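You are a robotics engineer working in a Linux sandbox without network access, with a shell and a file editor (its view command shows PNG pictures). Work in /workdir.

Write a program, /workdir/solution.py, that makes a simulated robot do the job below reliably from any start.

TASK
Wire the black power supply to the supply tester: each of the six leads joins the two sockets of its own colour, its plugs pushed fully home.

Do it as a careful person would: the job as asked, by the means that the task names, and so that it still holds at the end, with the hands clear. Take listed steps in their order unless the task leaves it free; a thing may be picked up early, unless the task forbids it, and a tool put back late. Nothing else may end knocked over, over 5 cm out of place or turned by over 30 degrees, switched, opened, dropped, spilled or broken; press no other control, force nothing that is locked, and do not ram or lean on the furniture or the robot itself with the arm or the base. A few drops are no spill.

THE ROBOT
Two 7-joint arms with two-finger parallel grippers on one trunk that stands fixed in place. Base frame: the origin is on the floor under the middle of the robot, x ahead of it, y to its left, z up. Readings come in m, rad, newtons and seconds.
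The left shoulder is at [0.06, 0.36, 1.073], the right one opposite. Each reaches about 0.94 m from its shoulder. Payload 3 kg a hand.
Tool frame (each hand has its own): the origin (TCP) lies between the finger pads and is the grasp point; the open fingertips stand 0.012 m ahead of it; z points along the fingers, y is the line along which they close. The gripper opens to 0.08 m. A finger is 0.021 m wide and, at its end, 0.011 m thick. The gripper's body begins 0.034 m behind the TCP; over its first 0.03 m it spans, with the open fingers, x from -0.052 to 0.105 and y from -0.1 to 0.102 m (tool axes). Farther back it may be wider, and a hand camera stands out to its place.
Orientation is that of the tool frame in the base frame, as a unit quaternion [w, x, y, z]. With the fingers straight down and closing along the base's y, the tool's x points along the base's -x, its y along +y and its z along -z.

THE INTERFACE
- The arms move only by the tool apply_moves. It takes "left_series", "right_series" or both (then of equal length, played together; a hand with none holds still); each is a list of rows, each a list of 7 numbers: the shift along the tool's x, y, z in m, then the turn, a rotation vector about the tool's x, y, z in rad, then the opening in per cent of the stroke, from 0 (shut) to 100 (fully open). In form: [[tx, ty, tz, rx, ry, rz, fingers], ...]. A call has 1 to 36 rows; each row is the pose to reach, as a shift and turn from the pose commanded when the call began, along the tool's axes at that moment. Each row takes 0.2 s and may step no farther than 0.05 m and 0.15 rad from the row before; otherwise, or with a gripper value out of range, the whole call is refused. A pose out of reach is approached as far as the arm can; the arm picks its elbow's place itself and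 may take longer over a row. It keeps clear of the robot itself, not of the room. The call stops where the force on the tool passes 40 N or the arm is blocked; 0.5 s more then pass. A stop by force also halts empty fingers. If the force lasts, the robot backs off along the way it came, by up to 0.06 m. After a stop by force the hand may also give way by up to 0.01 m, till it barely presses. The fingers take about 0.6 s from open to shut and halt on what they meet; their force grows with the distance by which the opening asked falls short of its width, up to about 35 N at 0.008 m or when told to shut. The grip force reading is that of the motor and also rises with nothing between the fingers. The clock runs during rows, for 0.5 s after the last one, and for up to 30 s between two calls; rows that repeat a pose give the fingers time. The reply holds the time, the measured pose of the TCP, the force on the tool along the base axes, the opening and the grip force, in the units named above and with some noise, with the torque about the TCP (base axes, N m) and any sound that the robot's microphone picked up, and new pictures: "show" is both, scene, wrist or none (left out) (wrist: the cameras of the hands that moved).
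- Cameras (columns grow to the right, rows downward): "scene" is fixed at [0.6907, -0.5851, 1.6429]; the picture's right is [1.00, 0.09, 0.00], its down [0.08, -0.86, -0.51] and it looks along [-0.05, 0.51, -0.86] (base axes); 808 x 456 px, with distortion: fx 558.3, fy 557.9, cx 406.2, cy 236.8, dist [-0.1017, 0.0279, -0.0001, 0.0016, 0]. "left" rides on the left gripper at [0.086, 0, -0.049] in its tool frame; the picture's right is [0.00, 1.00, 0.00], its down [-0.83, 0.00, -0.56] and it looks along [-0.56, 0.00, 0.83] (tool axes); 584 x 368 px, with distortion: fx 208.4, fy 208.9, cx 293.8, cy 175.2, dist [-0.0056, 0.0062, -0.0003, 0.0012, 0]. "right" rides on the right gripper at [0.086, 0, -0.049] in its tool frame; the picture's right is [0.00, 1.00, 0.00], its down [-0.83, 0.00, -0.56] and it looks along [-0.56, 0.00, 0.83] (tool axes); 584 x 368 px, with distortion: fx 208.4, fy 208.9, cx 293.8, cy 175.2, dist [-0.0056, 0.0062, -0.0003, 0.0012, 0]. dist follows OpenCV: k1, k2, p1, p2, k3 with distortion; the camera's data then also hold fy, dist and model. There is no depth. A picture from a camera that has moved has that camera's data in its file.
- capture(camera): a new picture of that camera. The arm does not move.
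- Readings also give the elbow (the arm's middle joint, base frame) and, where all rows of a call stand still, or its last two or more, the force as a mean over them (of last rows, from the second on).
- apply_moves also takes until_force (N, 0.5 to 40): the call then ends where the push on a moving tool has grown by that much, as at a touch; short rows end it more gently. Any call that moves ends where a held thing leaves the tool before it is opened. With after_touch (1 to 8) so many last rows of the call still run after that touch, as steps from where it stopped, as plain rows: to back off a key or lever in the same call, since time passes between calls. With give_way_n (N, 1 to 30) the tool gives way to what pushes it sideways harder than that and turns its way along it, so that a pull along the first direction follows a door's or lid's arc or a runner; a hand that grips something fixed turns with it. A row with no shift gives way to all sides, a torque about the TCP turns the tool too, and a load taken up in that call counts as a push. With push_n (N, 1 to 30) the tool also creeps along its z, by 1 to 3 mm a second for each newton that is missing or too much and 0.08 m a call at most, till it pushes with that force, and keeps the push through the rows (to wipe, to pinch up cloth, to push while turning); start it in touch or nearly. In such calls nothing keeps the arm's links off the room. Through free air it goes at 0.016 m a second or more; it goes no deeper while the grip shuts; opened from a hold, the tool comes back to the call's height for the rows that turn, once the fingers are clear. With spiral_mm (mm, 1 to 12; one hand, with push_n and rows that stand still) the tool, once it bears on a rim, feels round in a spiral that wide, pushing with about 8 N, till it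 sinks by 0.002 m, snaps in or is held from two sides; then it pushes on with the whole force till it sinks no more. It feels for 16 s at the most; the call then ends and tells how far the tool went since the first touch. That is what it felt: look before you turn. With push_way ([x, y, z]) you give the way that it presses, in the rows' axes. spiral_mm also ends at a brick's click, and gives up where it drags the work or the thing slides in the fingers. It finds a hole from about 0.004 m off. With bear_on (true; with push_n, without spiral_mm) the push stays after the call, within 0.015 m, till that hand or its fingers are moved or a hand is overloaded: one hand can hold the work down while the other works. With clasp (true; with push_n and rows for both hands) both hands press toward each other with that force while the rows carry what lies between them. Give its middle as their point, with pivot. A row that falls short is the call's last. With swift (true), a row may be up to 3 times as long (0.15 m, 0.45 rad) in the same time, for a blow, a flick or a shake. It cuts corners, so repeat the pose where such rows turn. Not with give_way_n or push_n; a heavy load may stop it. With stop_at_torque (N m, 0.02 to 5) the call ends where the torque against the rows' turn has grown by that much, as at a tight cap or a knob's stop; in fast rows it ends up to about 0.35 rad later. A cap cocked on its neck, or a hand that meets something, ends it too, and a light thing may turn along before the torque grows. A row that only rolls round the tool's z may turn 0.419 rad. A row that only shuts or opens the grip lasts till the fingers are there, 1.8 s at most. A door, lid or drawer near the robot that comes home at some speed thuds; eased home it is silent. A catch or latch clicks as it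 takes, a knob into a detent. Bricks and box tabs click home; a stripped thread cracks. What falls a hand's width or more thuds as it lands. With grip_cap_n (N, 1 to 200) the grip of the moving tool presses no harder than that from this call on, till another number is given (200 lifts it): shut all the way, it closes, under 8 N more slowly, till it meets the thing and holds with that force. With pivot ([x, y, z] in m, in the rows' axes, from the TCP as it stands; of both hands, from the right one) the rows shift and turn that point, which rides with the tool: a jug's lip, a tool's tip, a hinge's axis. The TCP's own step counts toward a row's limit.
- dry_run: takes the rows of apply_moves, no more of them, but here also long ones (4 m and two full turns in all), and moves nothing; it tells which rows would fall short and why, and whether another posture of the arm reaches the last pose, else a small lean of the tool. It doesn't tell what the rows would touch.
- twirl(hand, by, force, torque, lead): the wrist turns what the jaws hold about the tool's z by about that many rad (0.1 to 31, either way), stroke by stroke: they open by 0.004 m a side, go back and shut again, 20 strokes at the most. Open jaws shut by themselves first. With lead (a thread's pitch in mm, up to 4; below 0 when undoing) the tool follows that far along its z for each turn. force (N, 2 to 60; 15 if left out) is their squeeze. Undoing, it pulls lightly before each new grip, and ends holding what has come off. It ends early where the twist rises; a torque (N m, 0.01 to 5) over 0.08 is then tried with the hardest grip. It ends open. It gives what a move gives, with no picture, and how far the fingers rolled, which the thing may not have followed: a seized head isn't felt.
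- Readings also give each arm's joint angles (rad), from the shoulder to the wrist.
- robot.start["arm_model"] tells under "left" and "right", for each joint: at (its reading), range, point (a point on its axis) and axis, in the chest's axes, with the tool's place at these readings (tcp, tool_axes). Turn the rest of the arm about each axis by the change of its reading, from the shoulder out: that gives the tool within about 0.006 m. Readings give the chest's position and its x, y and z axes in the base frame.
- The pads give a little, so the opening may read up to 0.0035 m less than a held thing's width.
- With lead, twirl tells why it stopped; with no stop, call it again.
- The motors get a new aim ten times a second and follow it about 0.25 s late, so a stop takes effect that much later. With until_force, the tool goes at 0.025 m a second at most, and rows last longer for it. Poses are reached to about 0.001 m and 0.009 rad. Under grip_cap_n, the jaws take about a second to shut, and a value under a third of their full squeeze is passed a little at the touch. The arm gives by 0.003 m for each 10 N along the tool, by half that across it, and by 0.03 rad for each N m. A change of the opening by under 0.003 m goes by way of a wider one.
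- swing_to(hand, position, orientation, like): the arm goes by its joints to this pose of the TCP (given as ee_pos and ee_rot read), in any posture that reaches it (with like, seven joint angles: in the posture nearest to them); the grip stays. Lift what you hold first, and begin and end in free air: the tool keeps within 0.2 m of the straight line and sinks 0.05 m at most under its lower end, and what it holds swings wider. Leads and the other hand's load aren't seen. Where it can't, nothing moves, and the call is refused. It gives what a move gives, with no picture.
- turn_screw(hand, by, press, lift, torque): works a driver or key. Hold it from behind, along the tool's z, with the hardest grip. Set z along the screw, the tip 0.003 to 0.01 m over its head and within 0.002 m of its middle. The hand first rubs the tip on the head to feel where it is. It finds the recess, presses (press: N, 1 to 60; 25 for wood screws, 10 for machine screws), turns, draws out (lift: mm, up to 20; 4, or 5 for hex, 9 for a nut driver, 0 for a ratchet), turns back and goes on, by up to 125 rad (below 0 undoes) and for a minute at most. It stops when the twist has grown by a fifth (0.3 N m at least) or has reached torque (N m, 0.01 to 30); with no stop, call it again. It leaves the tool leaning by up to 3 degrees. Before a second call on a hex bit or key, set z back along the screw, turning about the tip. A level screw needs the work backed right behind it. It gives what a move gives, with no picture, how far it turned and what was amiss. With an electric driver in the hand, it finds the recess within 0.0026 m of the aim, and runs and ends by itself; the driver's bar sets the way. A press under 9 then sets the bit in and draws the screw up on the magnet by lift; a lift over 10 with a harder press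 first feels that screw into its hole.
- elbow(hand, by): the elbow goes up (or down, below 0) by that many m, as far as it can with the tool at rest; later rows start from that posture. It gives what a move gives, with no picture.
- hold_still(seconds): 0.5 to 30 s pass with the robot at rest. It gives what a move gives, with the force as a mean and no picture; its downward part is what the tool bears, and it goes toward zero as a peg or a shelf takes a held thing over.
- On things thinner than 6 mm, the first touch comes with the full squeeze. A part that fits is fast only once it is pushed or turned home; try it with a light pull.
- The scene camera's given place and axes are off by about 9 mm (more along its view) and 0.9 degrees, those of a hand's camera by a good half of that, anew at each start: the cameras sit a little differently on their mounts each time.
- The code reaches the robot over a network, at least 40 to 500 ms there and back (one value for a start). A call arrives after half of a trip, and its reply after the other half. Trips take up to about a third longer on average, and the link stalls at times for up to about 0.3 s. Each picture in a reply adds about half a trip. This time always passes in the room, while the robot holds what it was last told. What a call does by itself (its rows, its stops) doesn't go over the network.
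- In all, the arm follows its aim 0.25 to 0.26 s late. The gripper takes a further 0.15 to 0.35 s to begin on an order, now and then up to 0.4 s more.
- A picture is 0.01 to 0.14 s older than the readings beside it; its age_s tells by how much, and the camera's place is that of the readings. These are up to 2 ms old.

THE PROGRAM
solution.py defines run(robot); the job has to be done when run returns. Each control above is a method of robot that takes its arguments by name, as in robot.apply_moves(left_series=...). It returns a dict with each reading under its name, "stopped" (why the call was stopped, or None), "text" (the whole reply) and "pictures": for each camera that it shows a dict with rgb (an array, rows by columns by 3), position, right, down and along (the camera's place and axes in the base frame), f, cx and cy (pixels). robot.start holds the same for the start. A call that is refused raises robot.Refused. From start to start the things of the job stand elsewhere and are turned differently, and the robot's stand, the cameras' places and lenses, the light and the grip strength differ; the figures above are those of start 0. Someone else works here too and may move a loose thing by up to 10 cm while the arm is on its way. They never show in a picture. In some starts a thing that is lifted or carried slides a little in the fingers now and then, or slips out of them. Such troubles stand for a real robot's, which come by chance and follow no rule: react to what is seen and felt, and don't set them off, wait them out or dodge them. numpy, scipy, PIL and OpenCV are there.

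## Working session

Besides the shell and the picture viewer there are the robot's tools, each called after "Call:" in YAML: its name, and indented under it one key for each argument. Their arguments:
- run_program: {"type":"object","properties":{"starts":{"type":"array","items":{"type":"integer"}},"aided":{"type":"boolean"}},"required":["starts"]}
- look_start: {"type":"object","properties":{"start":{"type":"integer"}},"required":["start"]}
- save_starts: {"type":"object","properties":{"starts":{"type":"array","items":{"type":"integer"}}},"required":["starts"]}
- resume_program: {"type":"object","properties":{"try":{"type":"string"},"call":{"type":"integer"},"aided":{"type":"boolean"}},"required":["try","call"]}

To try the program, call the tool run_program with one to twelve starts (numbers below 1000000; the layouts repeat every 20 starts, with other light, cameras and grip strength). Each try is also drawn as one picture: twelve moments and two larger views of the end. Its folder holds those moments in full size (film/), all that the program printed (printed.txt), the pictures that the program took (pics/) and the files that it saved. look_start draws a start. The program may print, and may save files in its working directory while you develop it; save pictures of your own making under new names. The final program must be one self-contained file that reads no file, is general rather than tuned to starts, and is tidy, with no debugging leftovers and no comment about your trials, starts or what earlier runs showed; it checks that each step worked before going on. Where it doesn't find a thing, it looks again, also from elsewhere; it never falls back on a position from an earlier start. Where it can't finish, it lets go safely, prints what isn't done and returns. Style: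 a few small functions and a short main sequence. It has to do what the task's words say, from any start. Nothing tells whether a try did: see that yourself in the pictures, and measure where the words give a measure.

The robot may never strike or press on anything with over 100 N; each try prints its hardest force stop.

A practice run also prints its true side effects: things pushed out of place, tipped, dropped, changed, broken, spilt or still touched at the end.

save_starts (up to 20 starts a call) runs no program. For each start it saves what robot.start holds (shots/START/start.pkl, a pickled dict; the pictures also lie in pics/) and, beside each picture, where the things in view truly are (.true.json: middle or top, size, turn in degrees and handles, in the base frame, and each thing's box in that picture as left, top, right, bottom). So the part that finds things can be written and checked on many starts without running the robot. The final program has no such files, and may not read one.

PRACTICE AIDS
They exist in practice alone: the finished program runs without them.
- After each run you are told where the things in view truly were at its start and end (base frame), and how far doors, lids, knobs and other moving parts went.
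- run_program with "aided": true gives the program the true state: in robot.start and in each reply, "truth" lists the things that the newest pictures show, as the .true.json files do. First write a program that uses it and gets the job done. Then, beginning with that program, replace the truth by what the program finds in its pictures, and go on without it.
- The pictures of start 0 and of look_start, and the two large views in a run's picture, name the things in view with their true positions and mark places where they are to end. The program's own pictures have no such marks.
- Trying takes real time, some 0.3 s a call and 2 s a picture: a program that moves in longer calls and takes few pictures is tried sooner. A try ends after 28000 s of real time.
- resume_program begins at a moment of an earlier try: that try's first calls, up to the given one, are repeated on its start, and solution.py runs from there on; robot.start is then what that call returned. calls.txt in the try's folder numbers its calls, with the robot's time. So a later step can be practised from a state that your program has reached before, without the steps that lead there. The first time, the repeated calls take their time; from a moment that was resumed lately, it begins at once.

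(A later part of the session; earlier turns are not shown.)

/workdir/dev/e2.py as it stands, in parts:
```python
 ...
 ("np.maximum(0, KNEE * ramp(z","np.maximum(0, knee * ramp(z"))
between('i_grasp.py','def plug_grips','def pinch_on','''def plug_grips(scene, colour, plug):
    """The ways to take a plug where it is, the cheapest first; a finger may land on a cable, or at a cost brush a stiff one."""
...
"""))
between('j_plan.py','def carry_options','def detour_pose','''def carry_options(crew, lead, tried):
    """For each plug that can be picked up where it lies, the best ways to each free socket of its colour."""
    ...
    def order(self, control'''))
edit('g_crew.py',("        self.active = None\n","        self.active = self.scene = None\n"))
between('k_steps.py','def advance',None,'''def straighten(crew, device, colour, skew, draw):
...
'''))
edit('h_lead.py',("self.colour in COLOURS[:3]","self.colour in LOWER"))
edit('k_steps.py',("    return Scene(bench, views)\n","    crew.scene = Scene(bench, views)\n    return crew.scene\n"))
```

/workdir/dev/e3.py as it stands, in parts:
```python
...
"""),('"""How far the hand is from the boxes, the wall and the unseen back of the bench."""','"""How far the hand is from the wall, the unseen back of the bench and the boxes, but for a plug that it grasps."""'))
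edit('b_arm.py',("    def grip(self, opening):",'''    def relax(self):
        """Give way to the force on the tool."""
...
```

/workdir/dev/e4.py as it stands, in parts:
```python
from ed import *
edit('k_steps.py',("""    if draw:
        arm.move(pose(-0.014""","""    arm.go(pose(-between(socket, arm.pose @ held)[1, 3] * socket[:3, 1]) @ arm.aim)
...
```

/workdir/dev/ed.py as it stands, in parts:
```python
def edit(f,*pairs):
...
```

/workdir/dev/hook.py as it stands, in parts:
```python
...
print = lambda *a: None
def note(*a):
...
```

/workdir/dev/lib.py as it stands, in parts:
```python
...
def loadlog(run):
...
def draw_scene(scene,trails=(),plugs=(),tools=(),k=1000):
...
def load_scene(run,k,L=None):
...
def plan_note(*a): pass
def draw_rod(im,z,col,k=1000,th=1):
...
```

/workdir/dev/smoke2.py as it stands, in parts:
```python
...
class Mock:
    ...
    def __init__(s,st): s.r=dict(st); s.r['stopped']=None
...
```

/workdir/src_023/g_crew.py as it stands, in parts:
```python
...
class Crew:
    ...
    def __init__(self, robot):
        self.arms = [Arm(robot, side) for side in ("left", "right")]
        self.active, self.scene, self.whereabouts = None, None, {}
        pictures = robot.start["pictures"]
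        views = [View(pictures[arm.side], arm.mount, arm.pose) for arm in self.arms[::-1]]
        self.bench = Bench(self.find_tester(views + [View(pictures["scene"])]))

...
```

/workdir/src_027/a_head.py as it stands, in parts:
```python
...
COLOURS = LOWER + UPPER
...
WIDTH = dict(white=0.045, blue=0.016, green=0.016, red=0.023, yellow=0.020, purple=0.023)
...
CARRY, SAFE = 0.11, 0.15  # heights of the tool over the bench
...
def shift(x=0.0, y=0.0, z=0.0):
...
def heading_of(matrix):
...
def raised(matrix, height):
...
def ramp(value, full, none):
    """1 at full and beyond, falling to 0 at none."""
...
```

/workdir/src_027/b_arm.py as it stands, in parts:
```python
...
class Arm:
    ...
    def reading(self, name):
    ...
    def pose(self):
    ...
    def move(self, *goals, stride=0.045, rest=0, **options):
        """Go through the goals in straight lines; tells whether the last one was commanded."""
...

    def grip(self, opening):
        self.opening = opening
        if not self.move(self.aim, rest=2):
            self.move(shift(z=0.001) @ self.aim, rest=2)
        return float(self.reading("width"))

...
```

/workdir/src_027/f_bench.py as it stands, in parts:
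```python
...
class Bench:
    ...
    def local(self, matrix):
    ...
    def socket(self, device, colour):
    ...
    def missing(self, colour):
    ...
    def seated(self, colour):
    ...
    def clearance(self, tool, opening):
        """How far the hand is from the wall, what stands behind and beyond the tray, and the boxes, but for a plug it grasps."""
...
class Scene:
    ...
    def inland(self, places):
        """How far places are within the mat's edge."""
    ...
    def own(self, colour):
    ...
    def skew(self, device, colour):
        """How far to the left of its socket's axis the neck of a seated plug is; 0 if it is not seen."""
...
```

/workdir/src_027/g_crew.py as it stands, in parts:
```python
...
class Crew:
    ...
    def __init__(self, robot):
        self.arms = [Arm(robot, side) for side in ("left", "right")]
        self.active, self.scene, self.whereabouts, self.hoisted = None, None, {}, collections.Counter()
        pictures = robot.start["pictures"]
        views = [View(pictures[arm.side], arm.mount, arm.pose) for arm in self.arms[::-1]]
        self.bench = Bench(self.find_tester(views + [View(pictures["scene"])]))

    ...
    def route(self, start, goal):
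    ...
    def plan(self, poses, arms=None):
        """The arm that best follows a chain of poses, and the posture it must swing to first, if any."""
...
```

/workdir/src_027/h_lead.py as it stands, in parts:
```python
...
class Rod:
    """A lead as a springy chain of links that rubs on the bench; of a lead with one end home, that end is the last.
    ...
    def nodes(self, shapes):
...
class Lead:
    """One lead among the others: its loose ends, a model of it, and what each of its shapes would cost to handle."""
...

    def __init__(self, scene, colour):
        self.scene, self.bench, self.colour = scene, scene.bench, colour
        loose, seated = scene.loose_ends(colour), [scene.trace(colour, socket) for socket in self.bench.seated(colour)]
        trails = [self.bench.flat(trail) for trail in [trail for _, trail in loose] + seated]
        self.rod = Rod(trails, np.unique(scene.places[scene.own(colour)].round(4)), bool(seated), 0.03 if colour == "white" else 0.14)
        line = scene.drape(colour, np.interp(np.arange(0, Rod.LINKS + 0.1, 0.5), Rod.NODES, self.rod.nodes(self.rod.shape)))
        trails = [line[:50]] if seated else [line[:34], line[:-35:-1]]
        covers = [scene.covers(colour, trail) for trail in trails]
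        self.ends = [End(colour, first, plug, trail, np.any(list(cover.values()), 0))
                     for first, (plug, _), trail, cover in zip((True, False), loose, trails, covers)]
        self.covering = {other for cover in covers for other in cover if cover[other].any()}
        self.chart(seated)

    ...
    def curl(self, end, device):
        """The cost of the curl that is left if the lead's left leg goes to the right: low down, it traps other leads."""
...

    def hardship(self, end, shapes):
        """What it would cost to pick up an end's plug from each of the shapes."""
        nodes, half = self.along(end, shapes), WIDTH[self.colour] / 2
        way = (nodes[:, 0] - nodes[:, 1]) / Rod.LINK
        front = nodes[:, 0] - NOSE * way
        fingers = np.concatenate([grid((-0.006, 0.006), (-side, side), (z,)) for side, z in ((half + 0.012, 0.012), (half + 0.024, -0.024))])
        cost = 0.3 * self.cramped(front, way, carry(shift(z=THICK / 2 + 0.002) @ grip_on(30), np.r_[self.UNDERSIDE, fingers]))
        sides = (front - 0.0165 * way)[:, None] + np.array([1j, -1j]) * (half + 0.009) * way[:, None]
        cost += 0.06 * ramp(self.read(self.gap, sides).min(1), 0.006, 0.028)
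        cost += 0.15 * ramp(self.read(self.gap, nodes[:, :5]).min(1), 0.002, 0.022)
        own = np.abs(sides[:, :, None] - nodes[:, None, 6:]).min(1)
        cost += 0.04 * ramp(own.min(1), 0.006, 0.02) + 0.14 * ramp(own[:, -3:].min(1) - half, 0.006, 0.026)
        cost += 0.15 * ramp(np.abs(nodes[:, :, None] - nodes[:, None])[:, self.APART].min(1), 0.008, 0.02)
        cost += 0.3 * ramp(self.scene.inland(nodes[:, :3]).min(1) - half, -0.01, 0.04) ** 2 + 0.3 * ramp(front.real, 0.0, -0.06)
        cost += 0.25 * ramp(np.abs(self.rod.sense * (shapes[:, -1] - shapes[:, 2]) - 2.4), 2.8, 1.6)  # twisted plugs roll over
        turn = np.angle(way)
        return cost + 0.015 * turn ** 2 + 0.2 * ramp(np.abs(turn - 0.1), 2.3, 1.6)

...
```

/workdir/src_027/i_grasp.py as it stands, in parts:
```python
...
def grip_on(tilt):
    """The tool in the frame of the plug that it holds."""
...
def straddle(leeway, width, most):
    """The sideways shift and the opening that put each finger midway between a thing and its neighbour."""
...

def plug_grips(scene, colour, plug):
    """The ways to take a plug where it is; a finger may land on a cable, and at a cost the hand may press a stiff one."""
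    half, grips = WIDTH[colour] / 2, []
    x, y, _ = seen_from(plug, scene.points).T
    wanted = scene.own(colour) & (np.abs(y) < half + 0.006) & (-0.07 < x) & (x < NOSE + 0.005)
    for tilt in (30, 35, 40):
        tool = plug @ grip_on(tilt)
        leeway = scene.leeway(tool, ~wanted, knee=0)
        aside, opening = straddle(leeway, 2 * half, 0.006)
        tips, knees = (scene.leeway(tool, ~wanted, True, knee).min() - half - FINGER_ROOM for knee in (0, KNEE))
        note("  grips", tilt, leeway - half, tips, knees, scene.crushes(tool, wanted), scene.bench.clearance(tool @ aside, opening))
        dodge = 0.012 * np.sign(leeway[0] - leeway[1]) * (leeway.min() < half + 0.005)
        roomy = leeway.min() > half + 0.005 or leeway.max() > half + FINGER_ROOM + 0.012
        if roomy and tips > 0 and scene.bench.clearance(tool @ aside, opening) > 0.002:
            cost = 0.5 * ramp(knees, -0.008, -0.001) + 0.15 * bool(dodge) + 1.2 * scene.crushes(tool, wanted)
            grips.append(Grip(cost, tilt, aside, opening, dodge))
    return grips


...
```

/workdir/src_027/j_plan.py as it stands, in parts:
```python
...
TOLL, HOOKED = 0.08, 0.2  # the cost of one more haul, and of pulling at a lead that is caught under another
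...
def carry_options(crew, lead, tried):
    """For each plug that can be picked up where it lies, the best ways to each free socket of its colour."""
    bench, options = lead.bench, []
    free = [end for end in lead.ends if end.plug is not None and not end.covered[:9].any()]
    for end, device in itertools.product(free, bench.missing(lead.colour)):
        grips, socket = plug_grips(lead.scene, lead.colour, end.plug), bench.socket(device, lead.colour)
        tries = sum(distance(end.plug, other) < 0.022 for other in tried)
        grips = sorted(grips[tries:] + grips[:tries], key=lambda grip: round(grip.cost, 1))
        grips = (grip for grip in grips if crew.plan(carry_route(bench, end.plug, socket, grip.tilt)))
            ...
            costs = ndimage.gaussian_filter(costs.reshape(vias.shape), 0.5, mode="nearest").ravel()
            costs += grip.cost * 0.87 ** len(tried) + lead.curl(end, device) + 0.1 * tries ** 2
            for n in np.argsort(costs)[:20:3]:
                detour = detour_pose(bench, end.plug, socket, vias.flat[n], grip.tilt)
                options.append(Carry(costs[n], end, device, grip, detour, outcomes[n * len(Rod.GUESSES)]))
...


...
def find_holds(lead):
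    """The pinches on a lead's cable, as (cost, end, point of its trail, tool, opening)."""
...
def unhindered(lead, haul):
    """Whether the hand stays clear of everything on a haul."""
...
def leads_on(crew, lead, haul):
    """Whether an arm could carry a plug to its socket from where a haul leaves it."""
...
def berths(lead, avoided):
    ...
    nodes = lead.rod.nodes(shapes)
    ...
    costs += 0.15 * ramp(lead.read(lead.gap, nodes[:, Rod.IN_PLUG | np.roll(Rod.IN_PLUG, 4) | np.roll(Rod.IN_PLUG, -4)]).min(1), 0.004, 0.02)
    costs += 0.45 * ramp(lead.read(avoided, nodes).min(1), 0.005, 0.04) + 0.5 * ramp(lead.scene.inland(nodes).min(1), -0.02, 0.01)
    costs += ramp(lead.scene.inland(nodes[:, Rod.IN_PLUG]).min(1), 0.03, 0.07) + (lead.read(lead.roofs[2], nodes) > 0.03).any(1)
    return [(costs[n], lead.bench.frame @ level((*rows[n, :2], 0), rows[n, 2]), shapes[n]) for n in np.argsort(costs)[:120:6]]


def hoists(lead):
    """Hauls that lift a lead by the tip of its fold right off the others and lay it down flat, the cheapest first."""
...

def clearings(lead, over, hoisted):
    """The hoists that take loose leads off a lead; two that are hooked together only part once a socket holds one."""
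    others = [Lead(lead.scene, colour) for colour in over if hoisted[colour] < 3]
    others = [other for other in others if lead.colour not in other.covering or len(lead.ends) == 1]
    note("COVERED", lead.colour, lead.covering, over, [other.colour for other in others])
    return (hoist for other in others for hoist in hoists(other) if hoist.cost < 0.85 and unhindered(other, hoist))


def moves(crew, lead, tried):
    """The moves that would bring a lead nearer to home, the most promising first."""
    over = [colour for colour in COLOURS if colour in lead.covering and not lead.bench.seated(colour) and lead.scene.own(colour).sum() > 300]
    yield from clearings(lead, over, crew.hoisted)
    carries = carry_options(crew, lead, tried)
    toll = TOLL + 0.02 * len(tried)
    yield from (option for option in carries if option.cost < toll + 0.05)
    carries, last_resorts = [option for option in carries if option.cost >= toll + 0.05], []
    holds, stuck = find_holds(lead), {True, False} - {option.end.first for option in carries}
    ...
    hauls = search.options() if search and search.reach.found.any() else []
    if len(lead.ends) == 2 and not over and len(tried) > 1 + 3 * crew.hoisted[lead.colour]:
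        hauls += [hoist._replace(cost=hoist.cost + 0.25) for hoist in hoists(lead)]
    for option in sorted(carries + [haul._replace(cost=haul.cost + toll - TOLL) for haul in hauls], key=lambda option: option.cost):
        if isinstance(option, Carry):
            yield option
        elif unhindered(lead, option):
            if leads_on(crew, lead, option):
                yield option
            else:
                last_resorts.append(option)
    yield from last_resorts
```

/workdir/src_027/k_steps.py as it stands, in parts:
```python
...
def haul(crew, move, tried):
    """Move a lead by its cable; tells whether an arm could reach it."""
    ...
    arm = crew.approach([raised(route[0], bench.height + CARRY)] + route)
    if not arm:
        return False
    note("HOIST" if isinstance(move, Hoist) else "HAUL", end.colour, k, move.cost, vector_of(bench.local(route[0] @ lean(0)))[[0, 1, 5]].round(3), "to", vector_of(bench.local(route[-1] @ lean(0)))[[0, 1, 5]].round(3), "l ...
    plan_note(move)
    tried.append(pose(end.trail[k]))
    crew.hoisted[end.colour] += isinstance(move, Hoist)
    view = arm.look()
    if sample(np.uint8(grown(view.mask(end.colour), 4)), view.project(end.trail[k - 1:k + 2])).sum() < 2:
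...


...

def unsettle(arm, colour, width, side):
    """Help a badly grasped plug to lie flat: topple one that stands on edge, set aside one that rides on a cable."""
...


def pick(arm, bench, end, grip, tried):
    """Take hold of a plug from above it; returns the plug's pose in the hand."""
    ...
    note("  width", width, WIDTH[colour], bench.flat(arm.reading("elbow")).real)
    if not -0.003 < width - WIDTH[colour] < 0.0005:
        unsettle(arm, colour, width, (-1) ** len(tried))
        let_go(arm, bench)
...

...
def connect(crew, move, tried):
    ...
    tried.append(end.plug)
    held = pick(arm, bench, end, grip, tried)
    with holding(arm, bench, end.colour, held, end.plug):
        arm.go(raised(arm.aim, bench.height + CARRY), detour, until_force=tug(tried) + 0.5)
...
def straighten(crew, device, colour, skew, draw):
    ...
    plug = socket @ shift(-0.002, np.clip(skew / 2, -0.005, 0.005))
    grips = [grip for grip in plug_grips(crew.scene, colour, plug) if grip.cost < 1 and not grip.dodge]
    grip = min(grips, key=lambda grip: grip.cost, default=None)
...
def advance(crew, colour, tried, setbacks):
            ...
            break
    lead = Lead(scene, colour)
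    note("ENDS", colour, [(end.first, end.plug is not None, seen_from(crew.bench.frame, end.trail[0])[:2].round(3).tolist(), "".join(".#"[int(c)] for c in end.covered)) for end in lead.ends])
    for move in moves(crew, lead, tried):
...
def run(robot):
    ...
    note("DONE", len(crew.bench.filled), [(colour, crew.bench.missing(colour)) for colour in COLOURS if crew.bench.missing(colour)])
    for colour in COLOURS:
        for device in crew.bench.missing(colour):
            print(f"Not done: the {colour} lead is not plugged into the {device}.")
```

```bash
cd /workdir/dev; cat t63.py; cat smoke2.py; cat > /tmp/e1.py <<'EOF'
from ed import *
edit('g_crew.py',
("""        self.active, self.scene, self.whereabouts, self.hoisted = None, None, {}, collections.Counter()
""","""        self.active, self.scene, self.whereabouts = None, None, {}
        self.hoisted, self.balks = collections.Counter(), collections.defaultdict(list)  # balks: where a plug would not be picked up
"""))
edit('h_lead.py',
("""    def __init__(self, scene, colour):
        self.scene, self.bench, self.colour = scene, scene.bench, colour
""","""    def __init__(self, scene, colour, balks=()):
        self.scene, self.bench, self.colour = scene, scene.bench, colour
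        self.balks = np.exp(1j * np.array([heading_of(self.bench.local(plug)) for plug in balks[1:]]))
"""),
("""    def hardship(self, end, shapes):
        \"\"\"What it would cost to pick up""","""    def balked(self, ways):
        \"\"\"The cost of headings at which a plug would not be picked up: a twisted lead rolls it over there.\"\"\"
        return 0.25 * np.sqrt(ramp(np.abs(np.angle(ways[:, None] / self.balks)), 0.3, 1.1).sum(1))

    def hardship(self, end, shapes):
        \"\"\"What it would cost to pick up"""),
("""        return cost + 0.015 * turn ** 2""","""        return cost + self.balked(way) + 0.015 * turn ** 2"""))
edit('j_plan.py',
("""            costs += grip.cost * 0.87 ** len(tried) + lead.curl(end, device) + 0.1 * tries ** 2
""","""            costs += grip.cost * 0.87 ** len(tried) + lead.curl(end, device) + 0.1 * tries ** 2
            costs += 4 * lead.balked(np.exp(1j * np.array([heading_of(bench.local(end.plug))])))
"""),
("""0.5 * ramp(lead.scene.inland(nodes).min(1), -0.02, 0.01)
    costs += ramp(lead.scene.inland(nodes[:, Rod.IN_PLUG]).min(1), 0.03, 0.07)""","""0.5 * ramp(lead.scene.inland(nodes).min(1), -0.015, 0.02)
    costs += ramp(lead.scene.inland(nodes[:, Rod.IN_PLUG]).min(1), 0.04, 0.09)"""),
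("""def clearings(lead, over, hoisted):
    \"\"\"The hoists that take loose leads off a lead; two that are hooked together only part once a socket holds one.\"\"\"
    others = [Lead(lead.scene, colour) for colour in over if hoisted[colour] < 3]
    others = [other for other in others if lead.colour not in other.covering or len(lead.ends) == 1]
    note("COVERED", lead.colour, lead.covering, over, [other.colour for other in others])
    return (hoist for other in others for hoist in hoists(other) if hoist.cost < 0.85 and unhindered(other, hoist))
""","""def clearings(lead, hoisted):
    \"\"\"The hoists that free a lead of the loose ones; two that are hooked together only part once a socket holds one.\"\"\"
    scene, loose = lead.scene, len(lead.ends) == 2
    over = [Lead(scene, colour) for colour in lead.covering if not lead.bench.seated(colour) and scene.own(colour).sum() > 300]
    lifted = [other for other in over if not loose or lead.colour not in other.covering] if over else [lead] * loose
    note("COVERED", lead.colour, lead.covering, [other.colour for other in lifted])
    return [hoist._replace(cost=hoist.cost + 0.3 * hoisted[other.colour] + 0.4 * (other is lead))
            for other in lifted if hoisted[other.colour] < 2 for hoist in hoists(other) if unhindered(other, hoist)]
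"""),
("""    over = [colour for colour in COLOURS if colour in lead.covering and not lead.bench.seated(colour) and lead.scene.own(colour).sum() > 300]
    yield from clearings(lead, over, crew.hoisted)
""",""),
("""    if len(lead.ends) == 2 and not over and len(tried) > 1 + 3 * crew.hoisted[lead.colour]:
        hauls += [hoist._replace(cost=hoist.cost + 0.25) for hoist in hoists(lead)]
    for option in sorted(carries + [haul._replace(cost=haul.cost + toll - TOLL) for haul in hauls], key=lambda option: option.cost):
        if isinstance(option, Carry):
            yield option
        elif unhindered(lead, option):
            if leads_on(crew, lead, option):
                yield option
            else:
                last_resorts.append(option)
    yield from last_resorts
""","""    if len(tried) > 1:  # hanging kinks a lead, so hoists wait until gentler moves have failed
        hauls += [hoist._replace(cost=hoist.cost + max(0.0, 0.75 - 0.15 * len(tried))) for hoist in clearings(lead, crew.hoisted)]
    options = sorted(carries + [haul._replace(cost=haul.cost + toll - TOLL) for haul in hauls], key=lambda option: option.cost)
    while options:
        option = options.pop(0)
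        if not isinstance(option, Haul) or any(option is other for other in doubtful):
            yield option
        elif unhindered(lead, option):
            if leads_on(crew, lead, option):
                yield option
            else:
                doubtful.append(option._replace(cost=option.cost + 0.6))
                options = sorted(options + doubtful[-1:], key=lambda option: option.cost)
"""),
("carries, last_resorts = [option","carries, doubtful = [option"))
edit('k_steps.py',
("""    held = pick(arm, bench, end, grip, tried)
""","""    crew.balks[end.colour].append(end.plug)
    held = pick(arm, bench, end, grip, tried)
    crew.balks[end.colour].clear()
"""),
("    lead = Lead(scene, colour)\n","    lead = Lead(scene, colour, crew.balks[colour])\n"),
("""def unsettle(arm""","""def flatten(arm, width):
    \"\"\"Take a plug that is caught by its corners higher up and lightly, and press it flat on the bench; returns the width.\"\"\"
    tool = arm.aim
    arm.grip(width + 0.007)
    arm.move(shift(z=0.008) @ tool)
    arm.grip(0, grip_cap_n=8)
    arm.move(tool, stride=0.002, until_force=20)
    arm.grip(0, grip_cap_n=200)
    note("FLATTEN", width, arm.reading("width"), arm.pose[2, 3] - tool[2, 3], arm.reading("ft_force"))
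    return float(arm.reading("width"))


def unsettle(arm"""),
("""    if not -0.003 < width - WIDTH[colour] < 0.0005:
""","""    if 0.0005 <= width - WIDTH[colour] < 0.005:
        width = flatten(arm, width)
    if not -0.003 < width - WIDTH[colour] < 0.0005:
"""))
edit('b_arm.py',
("""    def grip(self, opening):
        self.opening = opening
        if not self.move(self.aim, rest=2):
            self.move(shift(z=0.001) @ self.aim, rest=2)
""","""    def grip(self, opening, **options):
        self.opening = opening
        if not self.move(self.aim, rest=2, **options):
            self.move(shift(z=0.001) @ self.aim, rest=2, **options)
"""))
EOF
PYTHONPATH=. python /tmp/e1.py; for r in 95 96 97; do grep -E "SCENE|PICK|HAUL|SETBACK" ../runs/027_start$r/notes.txt | awk '/SCENE/{s=$5} /PICK|HAUL/{printf "%s:%s%s ", s, substr($4,1,1), substr($5,1,1)} /SETBACK/{printf "! "}'; echo; done
```

```text
from lib import *
import lib
lib.note=lambda *a: print('  ',*a) if a[0]=='COVERED' else None
for a in sys.argv[1:]:
    run,ks=a.split(':'); L=loadlog(run)
    for kc in ks.split(','):
        k=int(kc[:-1]); col=[c for c in COLOURS if c[0]==kc[-1]][0]
        crew,sc=load_scene(run,k,L); t=time.time(); lead=Lead(sc,col); print(run,kc)
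        for n,m in enumerate(moves(crew,lead,[shift(5)]*(3 if k>20 else 0))):
            P=isinstance(m,Carry) or crew.plan([raised(m.route[0],sc.bench.height+CARRY)]+m.route)
            if P:
                print('    ',n,type(m).__name__,m.end.colour,round(m.cost,2),round(time.time()-t,1)); break
from lib import *
import lib, traceback as _t
lib._tb=_t
lib.note=lambda *a: print(*[np.round(x,3) if isinstance(x,(np.ndarray,float)) else x for x in a]) if a[0].strip().split()[0] in ('RESEAT','SETBACK','PICK','HAUL','HOIST','DONE','SKEWS','pushed') else None
run_,k=sys.argv[1].split(':'); crew,sc=load_scene(run_,int(k)); POP=[0]
class Mock:
    Refused=KeyError
    def __init__(s,st): s.r=dict(st); s.r['stopped']=None
    def put(s,h,P): s.r[h+'_ee_pos']=P[:3,3]; s.r[h+'_ee_rot']=np.roll(Rotation.from_matrix(P[:3,:3]).as_quat(),1)
    def apply_moves(s,left_series=None,right_series=None,**kw):
        h='left' if left_series else 'right'; rows=np.array(left_series or right_series); assert len(rows)<=36
        d=np.diff(np.r_[[np.zeros(7)],rows],axis=0); assert np.linalg.norm(d[:,:3],axis=1).max()<=.05
        s.put(h,nudged(rpose(s.r,h),rows[-1,:6])); s.r[h+'_width']=max(rows[-1,6]*.0008,s.w)
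        s.r['heard']='snap' if 'spiral_mm' in kw else 'pop' if POP[0] else None
        a=[a for a in crew.arms if a.side==h][0]; s.r[h+'_joint angles']=a.chain.solve(rpose(s.r,h)[None],np.array([s.r[h+'_joint angles']]))[0][0]
        return dict(s.r)
    def swing_to(s,hand,position,orientation,like): s.r[hand+'_ee_pos']=position; s.r[hand+'_ee_rot']=orientation; s.r[hand+'_joint angles']=like; return dict(s.r)
m=Mock(crew.arms[0].reply); m.w=.0443
for a in crew.arms: a.robot=m; a.calibrated=True
def look(self,*g,**o):
    if g: self.go(*g,**o)
    return sc.views[1]
Arm.look=look
def sv(crew,middle): crew.scene=sc; crew.whereabouts={c:sc.whereabouts(c) for c in COLOURS}; return sc
lib.survey=sv; lib.check_hold=lambda v,c,h,t:h; Bench.track=lambda *a:True


m.w=.0035; wire(crew,('green',),collections.Counter(green=35),collections.defaultdict(list))
print(crew.hoisted, crew.whereabouts)
0:Pw 2:Hw 4:Pw 5:Hb 6:Pb 10:Pb 11:Hg 12:Pg 13:Pg 16:Hy 17:Py 18:Py 19:Hp 20:Hp 21:Pp 22:Pp 23:Hr 25:Hr 27:Hr ! ! 30:Hr 31:Pr 32:Hr 33:Pr ! ! 35:Pr ! 36:Pr ! 37:Pr ! 38:Pr ! 39:Pr ! 40:Pr ! ! 42:Pr ! 43:Pr ! 44:Pr ! 45:Hr 46:Pr ! 
0:Pw 1:Pw 2:Hb 3:Pb 4:Pb 5:Hg 6:Pg 10:Pg 13:Hy 14:Hy 15:Py ! 16:Py 20:Py ! 21:Py ! 22:Hy 23:Py ! 24:Py ! 26:Hp 27:Hp 28:Pp ! 29:Pp ! 30:Pp ! 31:Pp ! 32:Hp 33:Pp ! 34:Pp ! 35:Pp ! 36:Hp 37:Hr 38:Pr 39:Pr 40:Py ! 41:Py ! 42:Py ! 43:Py ! 44:Hy 45:Py ! 46:Py ! 47:Py ! 48:Py ! 49:Hy 50:Py ! 51:Hy 52:Pp ! 
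0:Pw 1:Pw 3:Hb 4:Pb 5:Pb 6:Hg 7:Hg ! 9:Hg 11:Pg 12:Pg 16:Hy 17:Py 18:Py 19:Hp 20:Pp 21:Pp ! 23:Pr 24:Hr ! 25:Pr ! 26:Pr ! 27:Pr ! 28:Hr 29:Pr ! 30:Pr ! 31:Pr ! 32:Hr 33:Pr ! 34:Hr ! 35:Hr 36:Pr ! 37:Pr ! 38:Pr ! 39:Hr ! 41:Hr ! 43:Hr ! 45:Hr ! 47:Hr ! 49:Hr ! 51:Hr ! ! 54:Hr ! 56:Hr ! 57:Hr 
```

```bash
cd /workdir/dev; nproc; cat > t64.py <<'EOF'
from lib import *
import lib, multiprocessing as mp
lib.note=lambda *a: None
def job(a):
    run,k,col,bk,nt=a
    L=loadlog(run); S=pickle.load(open(f'/workdir/runs/{run}/scenes.pkl','rb'))
    balks=[S[j]['move']['end'][2] for j in bk]
    crew,sc=load_scene(run,k,L); t=time.time(); lead=Lead(sc,col,balks)
    tried=[shift(5)]*nt+balks
    out=f"{run} {k} {col} heads {np.round([heading_of(sc.bench.local(b)) for b in balks],2)} turning {lead.rod.sense*(lead.rod.shape[-1]-lead.rod.shape[2]):.2f} holds {len(find_holds(lead))}"
    im=draw_scene(sc); draw_rod(im,lead.rod.nodes(lead.rod.shape),(0,255,255))
    for n,m in enumerate(moves(crew,lead,tried)):
        P=isinstance(m,Carry) or crew.plan([raised(m.route[0],sc.bench.height+CARRY)]+m.route)
        if P:
            z=lead.rod.nodes(m.shape); draw_rod(im,z,(255,0,255))
            out+=f" -> {n} {type(m).__name__} {m.end.colour} {m.cost:.2f} k {getattr(m,'k',0)} head {np.angle(z[0]-z[1]):.2f} {time.time()-t:.1f}s"; break
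    return out,im[60:480,:]
J=[('027_start95',36,'red',[33,35],3),('027_start95',39,'red',[33,35,36,37,38],3),('027_start96',23,'yellow',[20,21],4),('027_start96',30,'purple',[28,29],2),('027_start96',42,'yellow',[20,21,23,24],4),('027_start97',27,'red',[25,26],2)]
with mp.Pool(min(6,os.cpu_count())) as p: R=p.map(job,J)
for o,_ in R: print(o)
ims=[i for _,i in R]
cv2.imwrite('/workdir/v/a.png',np.vstack([np.hstack(ims[k:k+2]) for k in (0,2,4)])[...,::-1])
EOF
time OMP_NUM_THREADS=1 OPENBLAS_NUM_THREADS=1 python t64.py
```

```text
2
027_start95 36 red heads [1.2  1.51] turning 1.62 holds 73 -> 0 Haul red 0.43 k 7 head 0.39 9.4s
027_start95 39 red heads [1.2  1.51 1.55 1.44 1.15] turning 1.75 holds 69 -> 0 Haul red 0.85 k 9 head 0.28 10.0s
027_start96 23 yellow heads [-2.02 -1.88] turning 1.93 holds 80 -> 0 Haul yellow 0.53 k 8 head -0.73 8.9s
027_start96 30 purple heads [-0.19 -0.28] turning 3.17 holds 88 -> 0 Haul purple 1.02 k 21 head 1.26 15.1s
027_start96 42 yellow heads [-2.02 -1.87 -1.2  -0.91] turning 1.75 holds 65 -> 0 Haul yellow 1.29 k 8 head -0.93 11.7s
027_start97 27 red heads [-2.99  2.89] turning 0.07 holds 64 -> 6 Haul red 0.99 k 8 head -1.62 31.0s
real	1m7.091s
user	1m40.092s
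sys	0m4.905s
```

View /workdir/v/a.png

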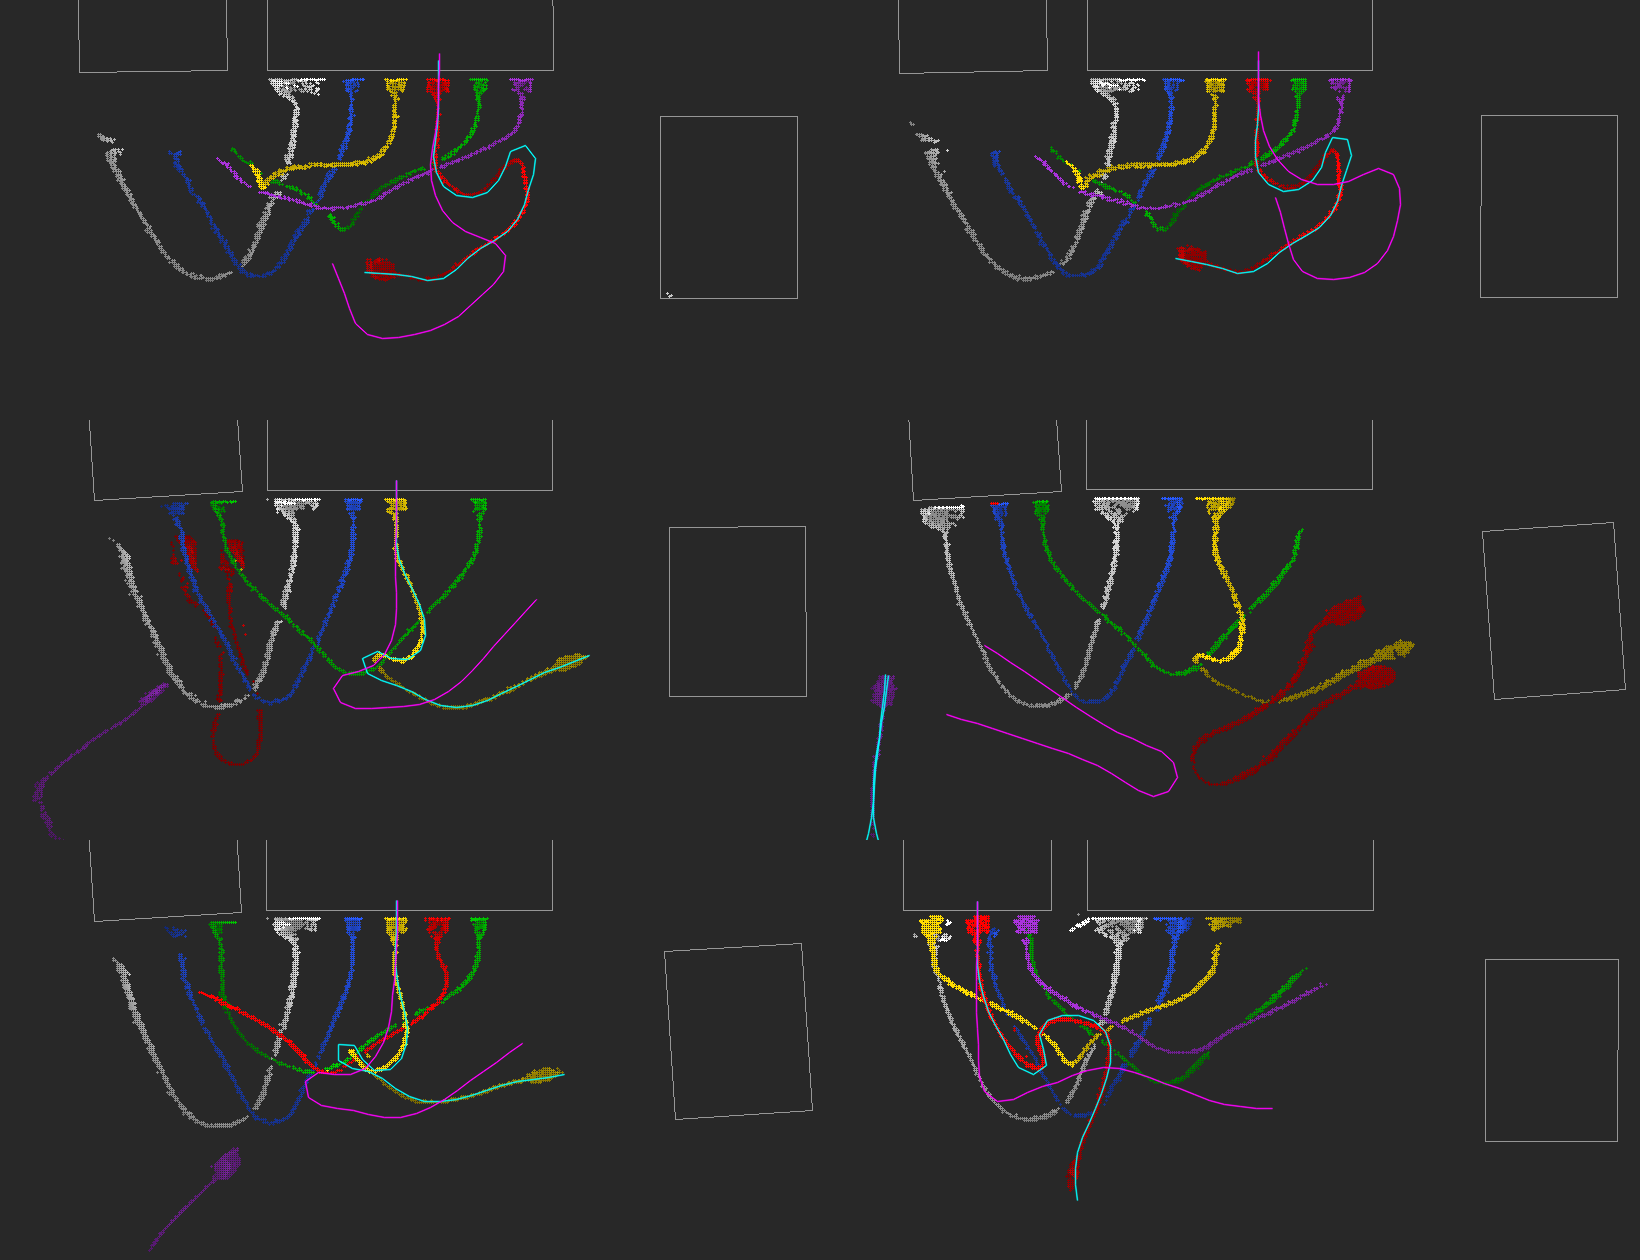

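```bash
cd /workdir/runs; for r in 027_start86 027_start91 027_start94 027_start90 027_start93 023_start70 023_start65 023_start75; do echo == $r; grep -B4 -E "RESEAT (supply|tester)" $r/notes.txt | grep -E "grips|RESEAT" | cut -d']' -f2- | cut -c1-120 | head -16;  grep SKEWS $r/notes.txt | tail -2 | cut -d']' -f2- | tr -d "'"; done
```

```text
== 027_start86
   grips 30 [0.0158 0.0082] -0.0083 -0.0083 False 0.0034
   grips 35 [0.0158 0.0082] -0.0083 -0.0083 False 0.003
   grips 40 [0.0158 0.0082] -0.0083 -0.0083 False 0.0027
 RESEAT tester blue 0.0046 False False False
   grips 30 [0.0065 0.0115] -0.01 -0.01 False 0.0034
   grips 35 [0.0085 0.0115] -0.008 -0.008 False 0.003
   grips 40 [0.0085 0.0115] -0.008 -0.008 False 0.0027
 RESEAT tester yellow 0.006 False False False
   grips 30 [0.0237 0.0243] 0.0072 0.0072 False 0.0034
   grips 35 [0.0237 0.0243] 0.0072 0.0072 False 0.003
   grips 40 [0.0238 0.0242] 0.0073 0.0073 False 0.0027
 RESEAT tester blue 0.0045 True True True
   grips 30 [0.0244 0.0156] -0.0009 -0.0009 False 0.0034
   grips 35 [0.0244 0.0156] -0.0009 -0.0009 False 0.003
   grips 40 [0.0244 0.0156] -0.0009 -0.0009 False 0.0027
 RESEAT tester yellow 0.0058 True False False
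 SKEWS {sb: 0.0, sg: 0.0, sp: 0.0, sr: 0.0, sw: 0.0, sy: 0.0, tb: 4.5, tg: 2.2, tp: 0.9, tr: 0.6, tw: 2.5, ty: 5.9}
 SKEWS {sb: 0.0, sg: 0.0, sp: 0.0, sr: 0.0, sw: 0.0, sy: 0.0, tb: 1.1, tg: 2.2, tp: 1.1, tr: 0.6, tw: 2.0, ty: 5.8}
== 027_start91
   grips 30 [0.0063 0.05  ] -0.0102 -0.0102 False 0.0034
   grips 35 [0.0063 0.05  ] -0.0102 -0.0102 False 0.003
   grips 40 [0.0063 0.05  ] -0.0102 -0.0102 False 0.0027
 RESEAT supply yellow -0.007 False False False
   grips 30 [0.0479 0.052 ] 0.0314 0.0314 False -0.0045
   grips 35 [0.0479 0.052 ] 0.0314 0.0314 True -0.0045
   grips 40 [0.0479 0.052 ] 0.0314 0.0314 True -0.0045
 RESEAT supply green -0.0049 False False False
 SKEWS {sb: -3.0, sg: 0.0, sp: -0.6, sr: -0.1, sw: -0.4, sy: -7.0, tb: -1.2, tg: 0.0, tp: 0.0, tr: 0.0, tw: -0.1, ty: 0.3}
 SKEWS {sb: 0.0, sg: -4.9, sp: 0.0, sr: 0.0, sw: 0.0, sy: 0.0, tb: 0.8, tg: 1.4, tp: 0.0, tr: 0.6, tw: 2.2, ty: 2.4}
== 027_start94
   grips 30 [-0.0071 -0.007 ] -0.0236 -0.0361 True -0.0091
   grips 35 [-0.0071 -0.007 ] -0.0236 -0.0361 True -0.0078
   grips 40 [-0.0071 -0.007 ] -0.0236 -0.0361 True -0.0065
 RESEAT supply green -0.0062 False False False
 SKEWS {sb: -1.2, sg: -6.2, sp: -0.3, sr: -0.2, sw: 0.9, sy: -0.4, tb: 0.7, tg: 0.0, tp: 0.0, tr: 0.5, tw: 0.8, ty: 0.8}
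 SKEWS {sb: 0.0, sg: 0.0, sp: 0.0, sr: 0.0, sw: 0.0, sy: 0.0, tb: 1.0, tg: 2.6, tp: 3.9, tr: 0.1, tw: 2.2, ty: 1.1}
== 027_start90
   grips 30 [0.0257 0.0223] 0.0058 0.0053 False 0.0034
   grips 35 [0.0257 0.0223] 0.0058 0.0058 False 0.003
   grips 40 [0.0257 0.0223] 0.0058 0.0058 False 0.0027
 RESEAT tester blue 0.0043 False True True
 SKEWS {sb: 0.0, sg: 0.0, sp: 0.0, sr: 0.0, sw: 0.0, sy: 0.0, tb: 4.3, tg: 1.5, tp: 0.5, tr: 0.3, tw: 2.7, ty: 2.5}
 SKEWS {sb: 0.0, sg: 0.0, sp: 0.0, sr: 0.0, sw: 0.0, sy: 0.0, tb: 0.6, tg: 2.0, tp: 0.3, tr: 0.5, tw: 3.5, ty: 2.1}
== 027_start93
   grips 30 [0.0238 0.0222] 0.0057 0.0057 False 0.0028
   grips 35 [0.0238 0.0222] 0.0057 0.0057 False 0.0028
   grips 40 [0.0238 0.0222] 0.0057 0.0057 False 0.0027
 RESEAT tester green 0.0046 False True True
 SKEWS {sb: 0.0, sg: 0.0, sp: 0.0, sr: 0.0, sw: 0.0, sy: 0.0, tb: 1.4, tg: 4.6, tp: 0.7, tr: 0.9, tw: 1.2, ty: 1.4}
 SKEWS {sb: 0.0, sg: 0.0, sp: 0.0, sr: 0.0, sw: 0.0, sy: 0.0, tb: 1.3, tg: 1.1, tp: 1.2, tr: 0.6, tw: 1.9, ty: 1.3}
== 023_start70
   grips 30 [0.0485 0.0147] -0.0018 -0.0018 False 0.0017
   grips 35 [0.0485 0.0147] -0.0018 -0.0018 False 0.0017
   grips 40 [0.0485 0.0147] -0.0018 -0.0018 False 0.0017
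 RESEAT tester red 0.0045 False False False
   grips 30 [0.0062 0.0117] -0.0103 -0.0103 False 0.0034
   grips 35 [0.0062 0.0117] -0.0103 -0.0103 False 0.003
   grips 40 [0.0062 0.0118] -0.0103 -0.0103 False 0.0027
 RESEAT tester yellow 0.0055 False False False
   grips 30 [0.024 0.021] 0.0045 0.0025 False 0.0017
   grips 35 [0.024 0.021] 0.0045 0.004 False 0.0017
   grips 40 [0.024 0.021] 0.0045 0.0045 False 0.0017
 RESEAT tester red 0.004 True False False
   grips 30 [0.0219 0.0201] 0.0036 0.0036 False 0.0034
   grips 35 [0.0219 0.0201] 0.0036 0.0036 False 0.003
   grips 40 [0.0219 0.0201] 0.0036 0.0036 False 0.0027
 RESEAT tester yellow 0.0048 True True True
 SKEWS {sb: 0.0, sg: -0.7, sp: 0.0, sr: 0.0, sw: 0.0, sy: 0.0, tb: 1.2, tg: 1.6, tp: 3.9, tr: 4.0, tw: 3.2, ty: 4.8}
 SKEWS {sb: 0.0, sg: -0.9, sp: 0.0, sr: 0.0, sw: 0.0, sy: 0.0, tb: 0.8, tg: 1.4, tp: 3.5, tr: 4.2, tw: 2.7, ty: 0.8}
== 023_start65
   grips 30 [-0.008  -0.0061] -0.0245 -0.037 True -0.0091
   grips 35 [-0.008  -0.0061] -0.0245 -0.037 True -0.0078
   grips 40 [-0.008  -0.0061] -0.0245 -0.037 True -0.0065
 RESEAT supply green -0.0061 False False False
   grips 30 [0.0269 0.0211] 0.0046 0.0046 False 0.0023
   grips 35 [0.0269 0.0211] 0.0046 0.0046 False 0.0023
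   grips 40 [0.0269 0.0211] 0.0046 0.0046 False 0.0023
 RESEAT tester green 0.0067 False True True
   grips 30 [0.0088 0.0222] 0.0057 0.0057 False 0.0023
   grips 35 [0.0088 0.0222] 0.0057 0.0057 False 0.0023
   grips 40 [0.0088 0.0222] 0.0057 0.0057 False 0.0023
 RESEAT tester purple 0.0057 False True True
   grips 30 [0.0485 0.0206] 0.0041 0.0041 False 0.0034
   grips 35 [0.0485 0.0206] 0.0041 0.0041 False 0.003
   grips 40 [0.0485 0.0206] 0.0041 0.0041 False 0.0027
 RESEAT tester purple 0.0049 True True True
 SKEWS {sb: 0.0, sg: 0.0, sp: 0.0, sr: 0.0, sw: 0.0, sy: 0.0, tb: 1.4, tg: 0.3, tp: 4.9, tr: 0.4, tw: 1.6, ty: 0.9}
 SKEWS {sb: 0.0, sg: 0.0, sp: 0.0, sr: 0.0, sw: 0.0, sy: 0.0, tb: 1.2, tg: 0.7, tp: 0.3, tr: 0.6, tw: 1.0, ty: 1.0}
== 023_start75
   grips 30 [0.0485 0.0117] -0.0048 -0.0048 False 0.0007
   grips 35 [0.0485 0.0117] -0.0048 -0.0048 False 0.0007
   grips 40 [0.0485 0.0117] -0.0048 -0.0048 False 0.0007
 RESEAT tester red 0.0066 False False False
   grips 30 [0.0248 0.0182] 0.0017 0.0017 False 0.0012
   grips 35 [0.0248 0.0182] 0.0017 0.0017 False 0.0012
   grips 40 [0.0248 0.0182] 0.0017 0.0017 False 0.0012
 RESEAT tester red 0.0055 True False False
 SKEWS {sb: -0.8, sg: -2.2, sp: -1.3, sr: -0.1, sw: -0.1, sy: -1.4, tb: 2.0, tg: 0.0, tp: 0.0, tr: 6.6, tw: 2.9, ty: 2.1}
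 SKEWS {sb: 0.0, sg: 0.0, sp: 0.0, sr: 0.0, sw: 0.0, sy: 0.0, tb: 2.3, tg: 2.6, tp: 1.2, tr: 5.5, tw: 0.0, ty: 1.1}
```

```bash
cd /workdir/dev; cat > /tmp/e1.py <<'EOF'
from ed import *
edit('i_grasp.py',
('''def plug_grips(scene, colour, plug):
    """The ways to take a plug where it is; a finger may land on a cable, and at a cost the hand may press a stiff one."""
''','''def plug_grips(scene, colour, plug, slack=0.0):
    """The ways to take a plug where it is; a finger may land on a cable, and at a cost the hand may press a stiff one.

    Slack is for a plug that is cocked in its socket: it is wider there, and the fingers have to make do with less room.
    """
'''),
("(np.abs(y) < half + 0.006) & (-0.07 < x)","(np.abs(y) < half + 0.006 + 3 * slack) & (-0.07 < x)"),
("straddle(leeway, 2 * half, 0.006)","straddle(leeway, 2 * half, 0.006 - slack / 2)"),
("if roomy and tips > 0 and scene.bench.clearance(tool @ aside, opening) > 0.002:","if roomy and tips > -slack and scene.bench.clearance(tool @ aside, opening) > 0.002 - slack / 3:"))
edit('k_steps.py',
("plug_grips(crew.scene, colour, plug) if","plug_grips(crew.scene, colour, plug, 0.0035) if"),
("""    plan_note(move)
    tried.append(pose(end.trail[k]))
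""","""    plan_note(move)
    print(f"Lifting the {end.colour} lead off the others." if isinstance(move, Hoist) else f"Moving the {end.colour} lead by its cable.")
    tried.append(pose(end.trail[k]))
"""),
("""    plan_note(move)
    tried.append(end.plug)
""","""    plan_note(move)
    print(f"Plugging the {end.colour} lead into the {device}.")
    tried.append(end.plug)
"""),
("""    if not arm:
        return False
    held = np.linalg.inv(grip_on(grip.tilt))
""","""    if not arm:
        print(f"The {colour} plug looks askew in the {device}, but no hand can get at it.")
        return False
    print(f"Straightening the {colour} plug in the {device}.")
    held = np.linalg.inv(grip_on(grip.tilt))
"""),
("""    for colour in COLOURS:
        for device in crew.bench.missing(colour):
            print(f"Not done: the {colour} lead is not plugged into the {device}.")
""","""    undone = [f"Not done: the {colour} lead is not plugged into the {device}." for colour in COLOURS for device in crew.bench.missing(colour)]
    print("\\n".join(undone) or "All six leads are plugged in.")
"""))
EOF
PYTHONPATH=. python /tmp/e1.py; cat > t65.py <<'EOF'
from lib import *
import lib
lib.note=lambda *a: None
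for run,back,dev,col in (('027_start86',1,'tester','yellow'),('027_start86',2,'tester','yellow'),('027_start91',2,'supply','yellow'),('023_start70',1,'tester','red'),('023_start75',1,'tester','red'),('023_start75',2,'tester','red')):
    crew,sc=load_scene(run,-back); skew=sc.skew(dev,col); socket=sc.bench.socket(dev,col)
    plug = socket @ shift(-0.002, np.clip(skew / 2, -0.005, 0.005))
    print(run,col,round(skew,4),[(round(g.cost,2),g.tilt,round(g.opening-WIDTH[col],4),round(g.aside[1,3],4),g.dodge) for g in plug_grips(sc,col,plug,0.0035)])
EOF
python t65.py; grep -n "note(\|truth_error\|_tb" ../src/*.py | cut -c1-170
```

```text
027_start86 yellow 0.0059 [(np.float64(0.0), 30, np.float64(0.006), np.float64(0.001), np.float64(0.0)), (np.float64(0.0), 35, np.float64(0.006), np.float64(0.001), np.float64(0.0)), (np.float64(0.0), 40, np.float64(0.006), np.float64(0.001), np.float64(0.0))]
027_start86 yellow 0.0061 [(np.float64(0.0), 30, np.float64(0.005), np.float64(0.0005), np.float64(0.0)), (np.float64(0.0), 35, np.float64(0.005), np.float64(0.0005), np.float64(0.0)), (np.float64(0.0), 40, np.float64(0.005), np.float64(0.0005), np.float64(0.0))]
027_start91 yellow -0.007 []
023_start70 red 0.0042 [(np.float64(0.0), 30, np.float64(0.0058), np.float64(0.0009), np.float64(0.0)), (np.float64(0.0), 35, np.float64(0.0058), np.float64(0.0009), np.float64(0.0)), (np.float64(0.0), 40, np.float64(0.0058), np.float64(0.0009), np.float64(0.0))]
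023_start75 red 0.0052 [(np.float64(0.0), 30, np.float64(0.0061), np.float64(0.001), np.float64(0.0)), (np.float64(0.0), 35, np.float64(0.0061), np.float64(0.001), np.float64(0.0)), (np.float64(0.0), 40, np.float64(0.0061), np.float64(0.001), np.float64(0.0))]
023_start75 red 0.0065 []
../src/f_bench.py:77:        note("track", device, count, vector_of(between(self.panels[device], panel))[[0, 1, 5]])
../src/f_bench.py:112:            note("plug", colour, score, share, vector_of(self.local(plug)), truth_error(colour, plug))
../src/f_bench.py:125:                note("GONE", device, colour)
../src/f_bench.py:240:                note("  solid", solid)
../src/g_crew.py:104:        note("travel", arm.side, start is not None, distance(arm.pose, goal), arm.reading("joint angles").round(1))
../src/g_crew.py:108:            note("ELBOW", self.bench.flat(arm.reading("elbow")).real)
../src/g_crew.py:110:            note("ELBOW then", self.bench.flat(arm.reading("elbow")).real, distance(arm.pose, goal), arm.reading("joint angles").round(1))
../src/g_crew.py:141:        note("mount", arm.side, len(views), arm.mount, error, [vector_of(p)[[0, 1, 2, 5]].round(4) for p in panels.values()])
../src/i_grasp.py:42:        note("  grips", tilt, leeway - half, tips, knees, scene.crushes(tool, wanted), scene.bench.clearance(tool @ aside, opening))
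../src/j_plan.py:233:    note("COVERED", lead.colour, lead.covering, [other.colour for other in lifted])
../src/k_steps.py:14:    note("SURVEY", middle, y, size, arm.side)
../src/k_steps.py:35:    note("pinch", opening, free, vector_of(between(tool, arm.pose))[:3], arm.pose[2, 3], arm.reading("ft_force"))
../src/k_steps.py:72:    note("HOIST" if isinstance(move, Hoist) else "HAUL", end.colour, k, move.cost, vector_of(bench.local(route[0] @ lean(0)))[[0, 1, 5]].round(3), "t
../src/k_steps.py:73:    plan_note(move)
../src/k_steps.py:81:    note("  width", width)
../src/k_steps.py:86:    note("  hauled", free, arm.reading("ft_force"), arm.reading("width"))
../src/k_steps.py:98:    note("DODGE", width, arm.pose[2, 3] - tool[2, 3])
../src/k_steps.py:110:    note("FLATTEN", width, arm.reading("width"), arm.pose[2, 3] - tool[2, 3], arm.reading("ft_force"))
../src/k_steps.py:116:    note("TOPPLE", side, width)
../src/k_steps.py:133:    note("  width", width, WIDTH[colour], bench.flat(arm.reading("elbow")).real)
../src/k_steps.py:150:    note("hold", share, (change[:3] * 1000).round(1), np.degrees(change[3:]).round(1), truth_error(colour, view.tool @ held))
../src/k_steps.py:168:        note("rocked", arm.heard("snap"), (pitch, yaw, rise), vector_of(between(socket, arm.pose @ held)), arm.reading("ft_force") @ socket[:3, :3])
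../src/k_steps.py:182:    note("ready", vector_of(between(socket, arm.pose @ held)), arm.reading("ft_force"))
../src/k_steps.py:184:    note("pushed", arm.heard("snap"), vector_of(between(socket, arm.pose @ held)), arm.reading("ft_force") @ socket[:3, :3])
../src/k_steps.py:197:        note("sight", arm.reading("ft_force"), arm.reading("width"))
../src/k_steps.py:230:    note("PICK", end.colour, device, move.cost, vector_of(bench.local(end.plug))[[0, 1, 5]].round(3), grip.tilt, grip.cost, "via", bench.local(detou
../src/k_steps.py:231:    plan_note(move)
../src/k_steps.py:250:    note("RESEAT", device, colour, skew, draw, bool(grip), bool(arm))
../src/k_steps.py:260:    note("  RESEAT", width, arm.heard("pop"), arm.reading("ft_force"), vector_of(between(socket, arm.pose @ held)))
../src/k_steps.py:269:        note("  RESEAT pushed", arm.reading("ft_force"), vector_of(between(socket, arm.pose @ held)))
../src/k_steps.py:282:                note("SKEWS", {place[0][0] + place[1][0]: round(float(skew) * 1000, 1) for place, skew in skews.items()})
../src/k_steps.py:294:    note("SETBACK", setback, "" if isinstance(setback, Setback) else _tb.format_exc()[-500:])
../src/k_steps.py:307:    note("ENDS", colour, [(end.first, end.plug is not None, seen_from(crew.bench.frame, end.trail[0])[:2].round(3).tolist(), "".join(".#"[int(c)] fo
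../src/k_steps.py:342:    note("DONE", len(crew.bench.filled), [(colour, crew.bench.missing(colour)) for colour in COLOURS if crew.bench.missing(colour)])
```

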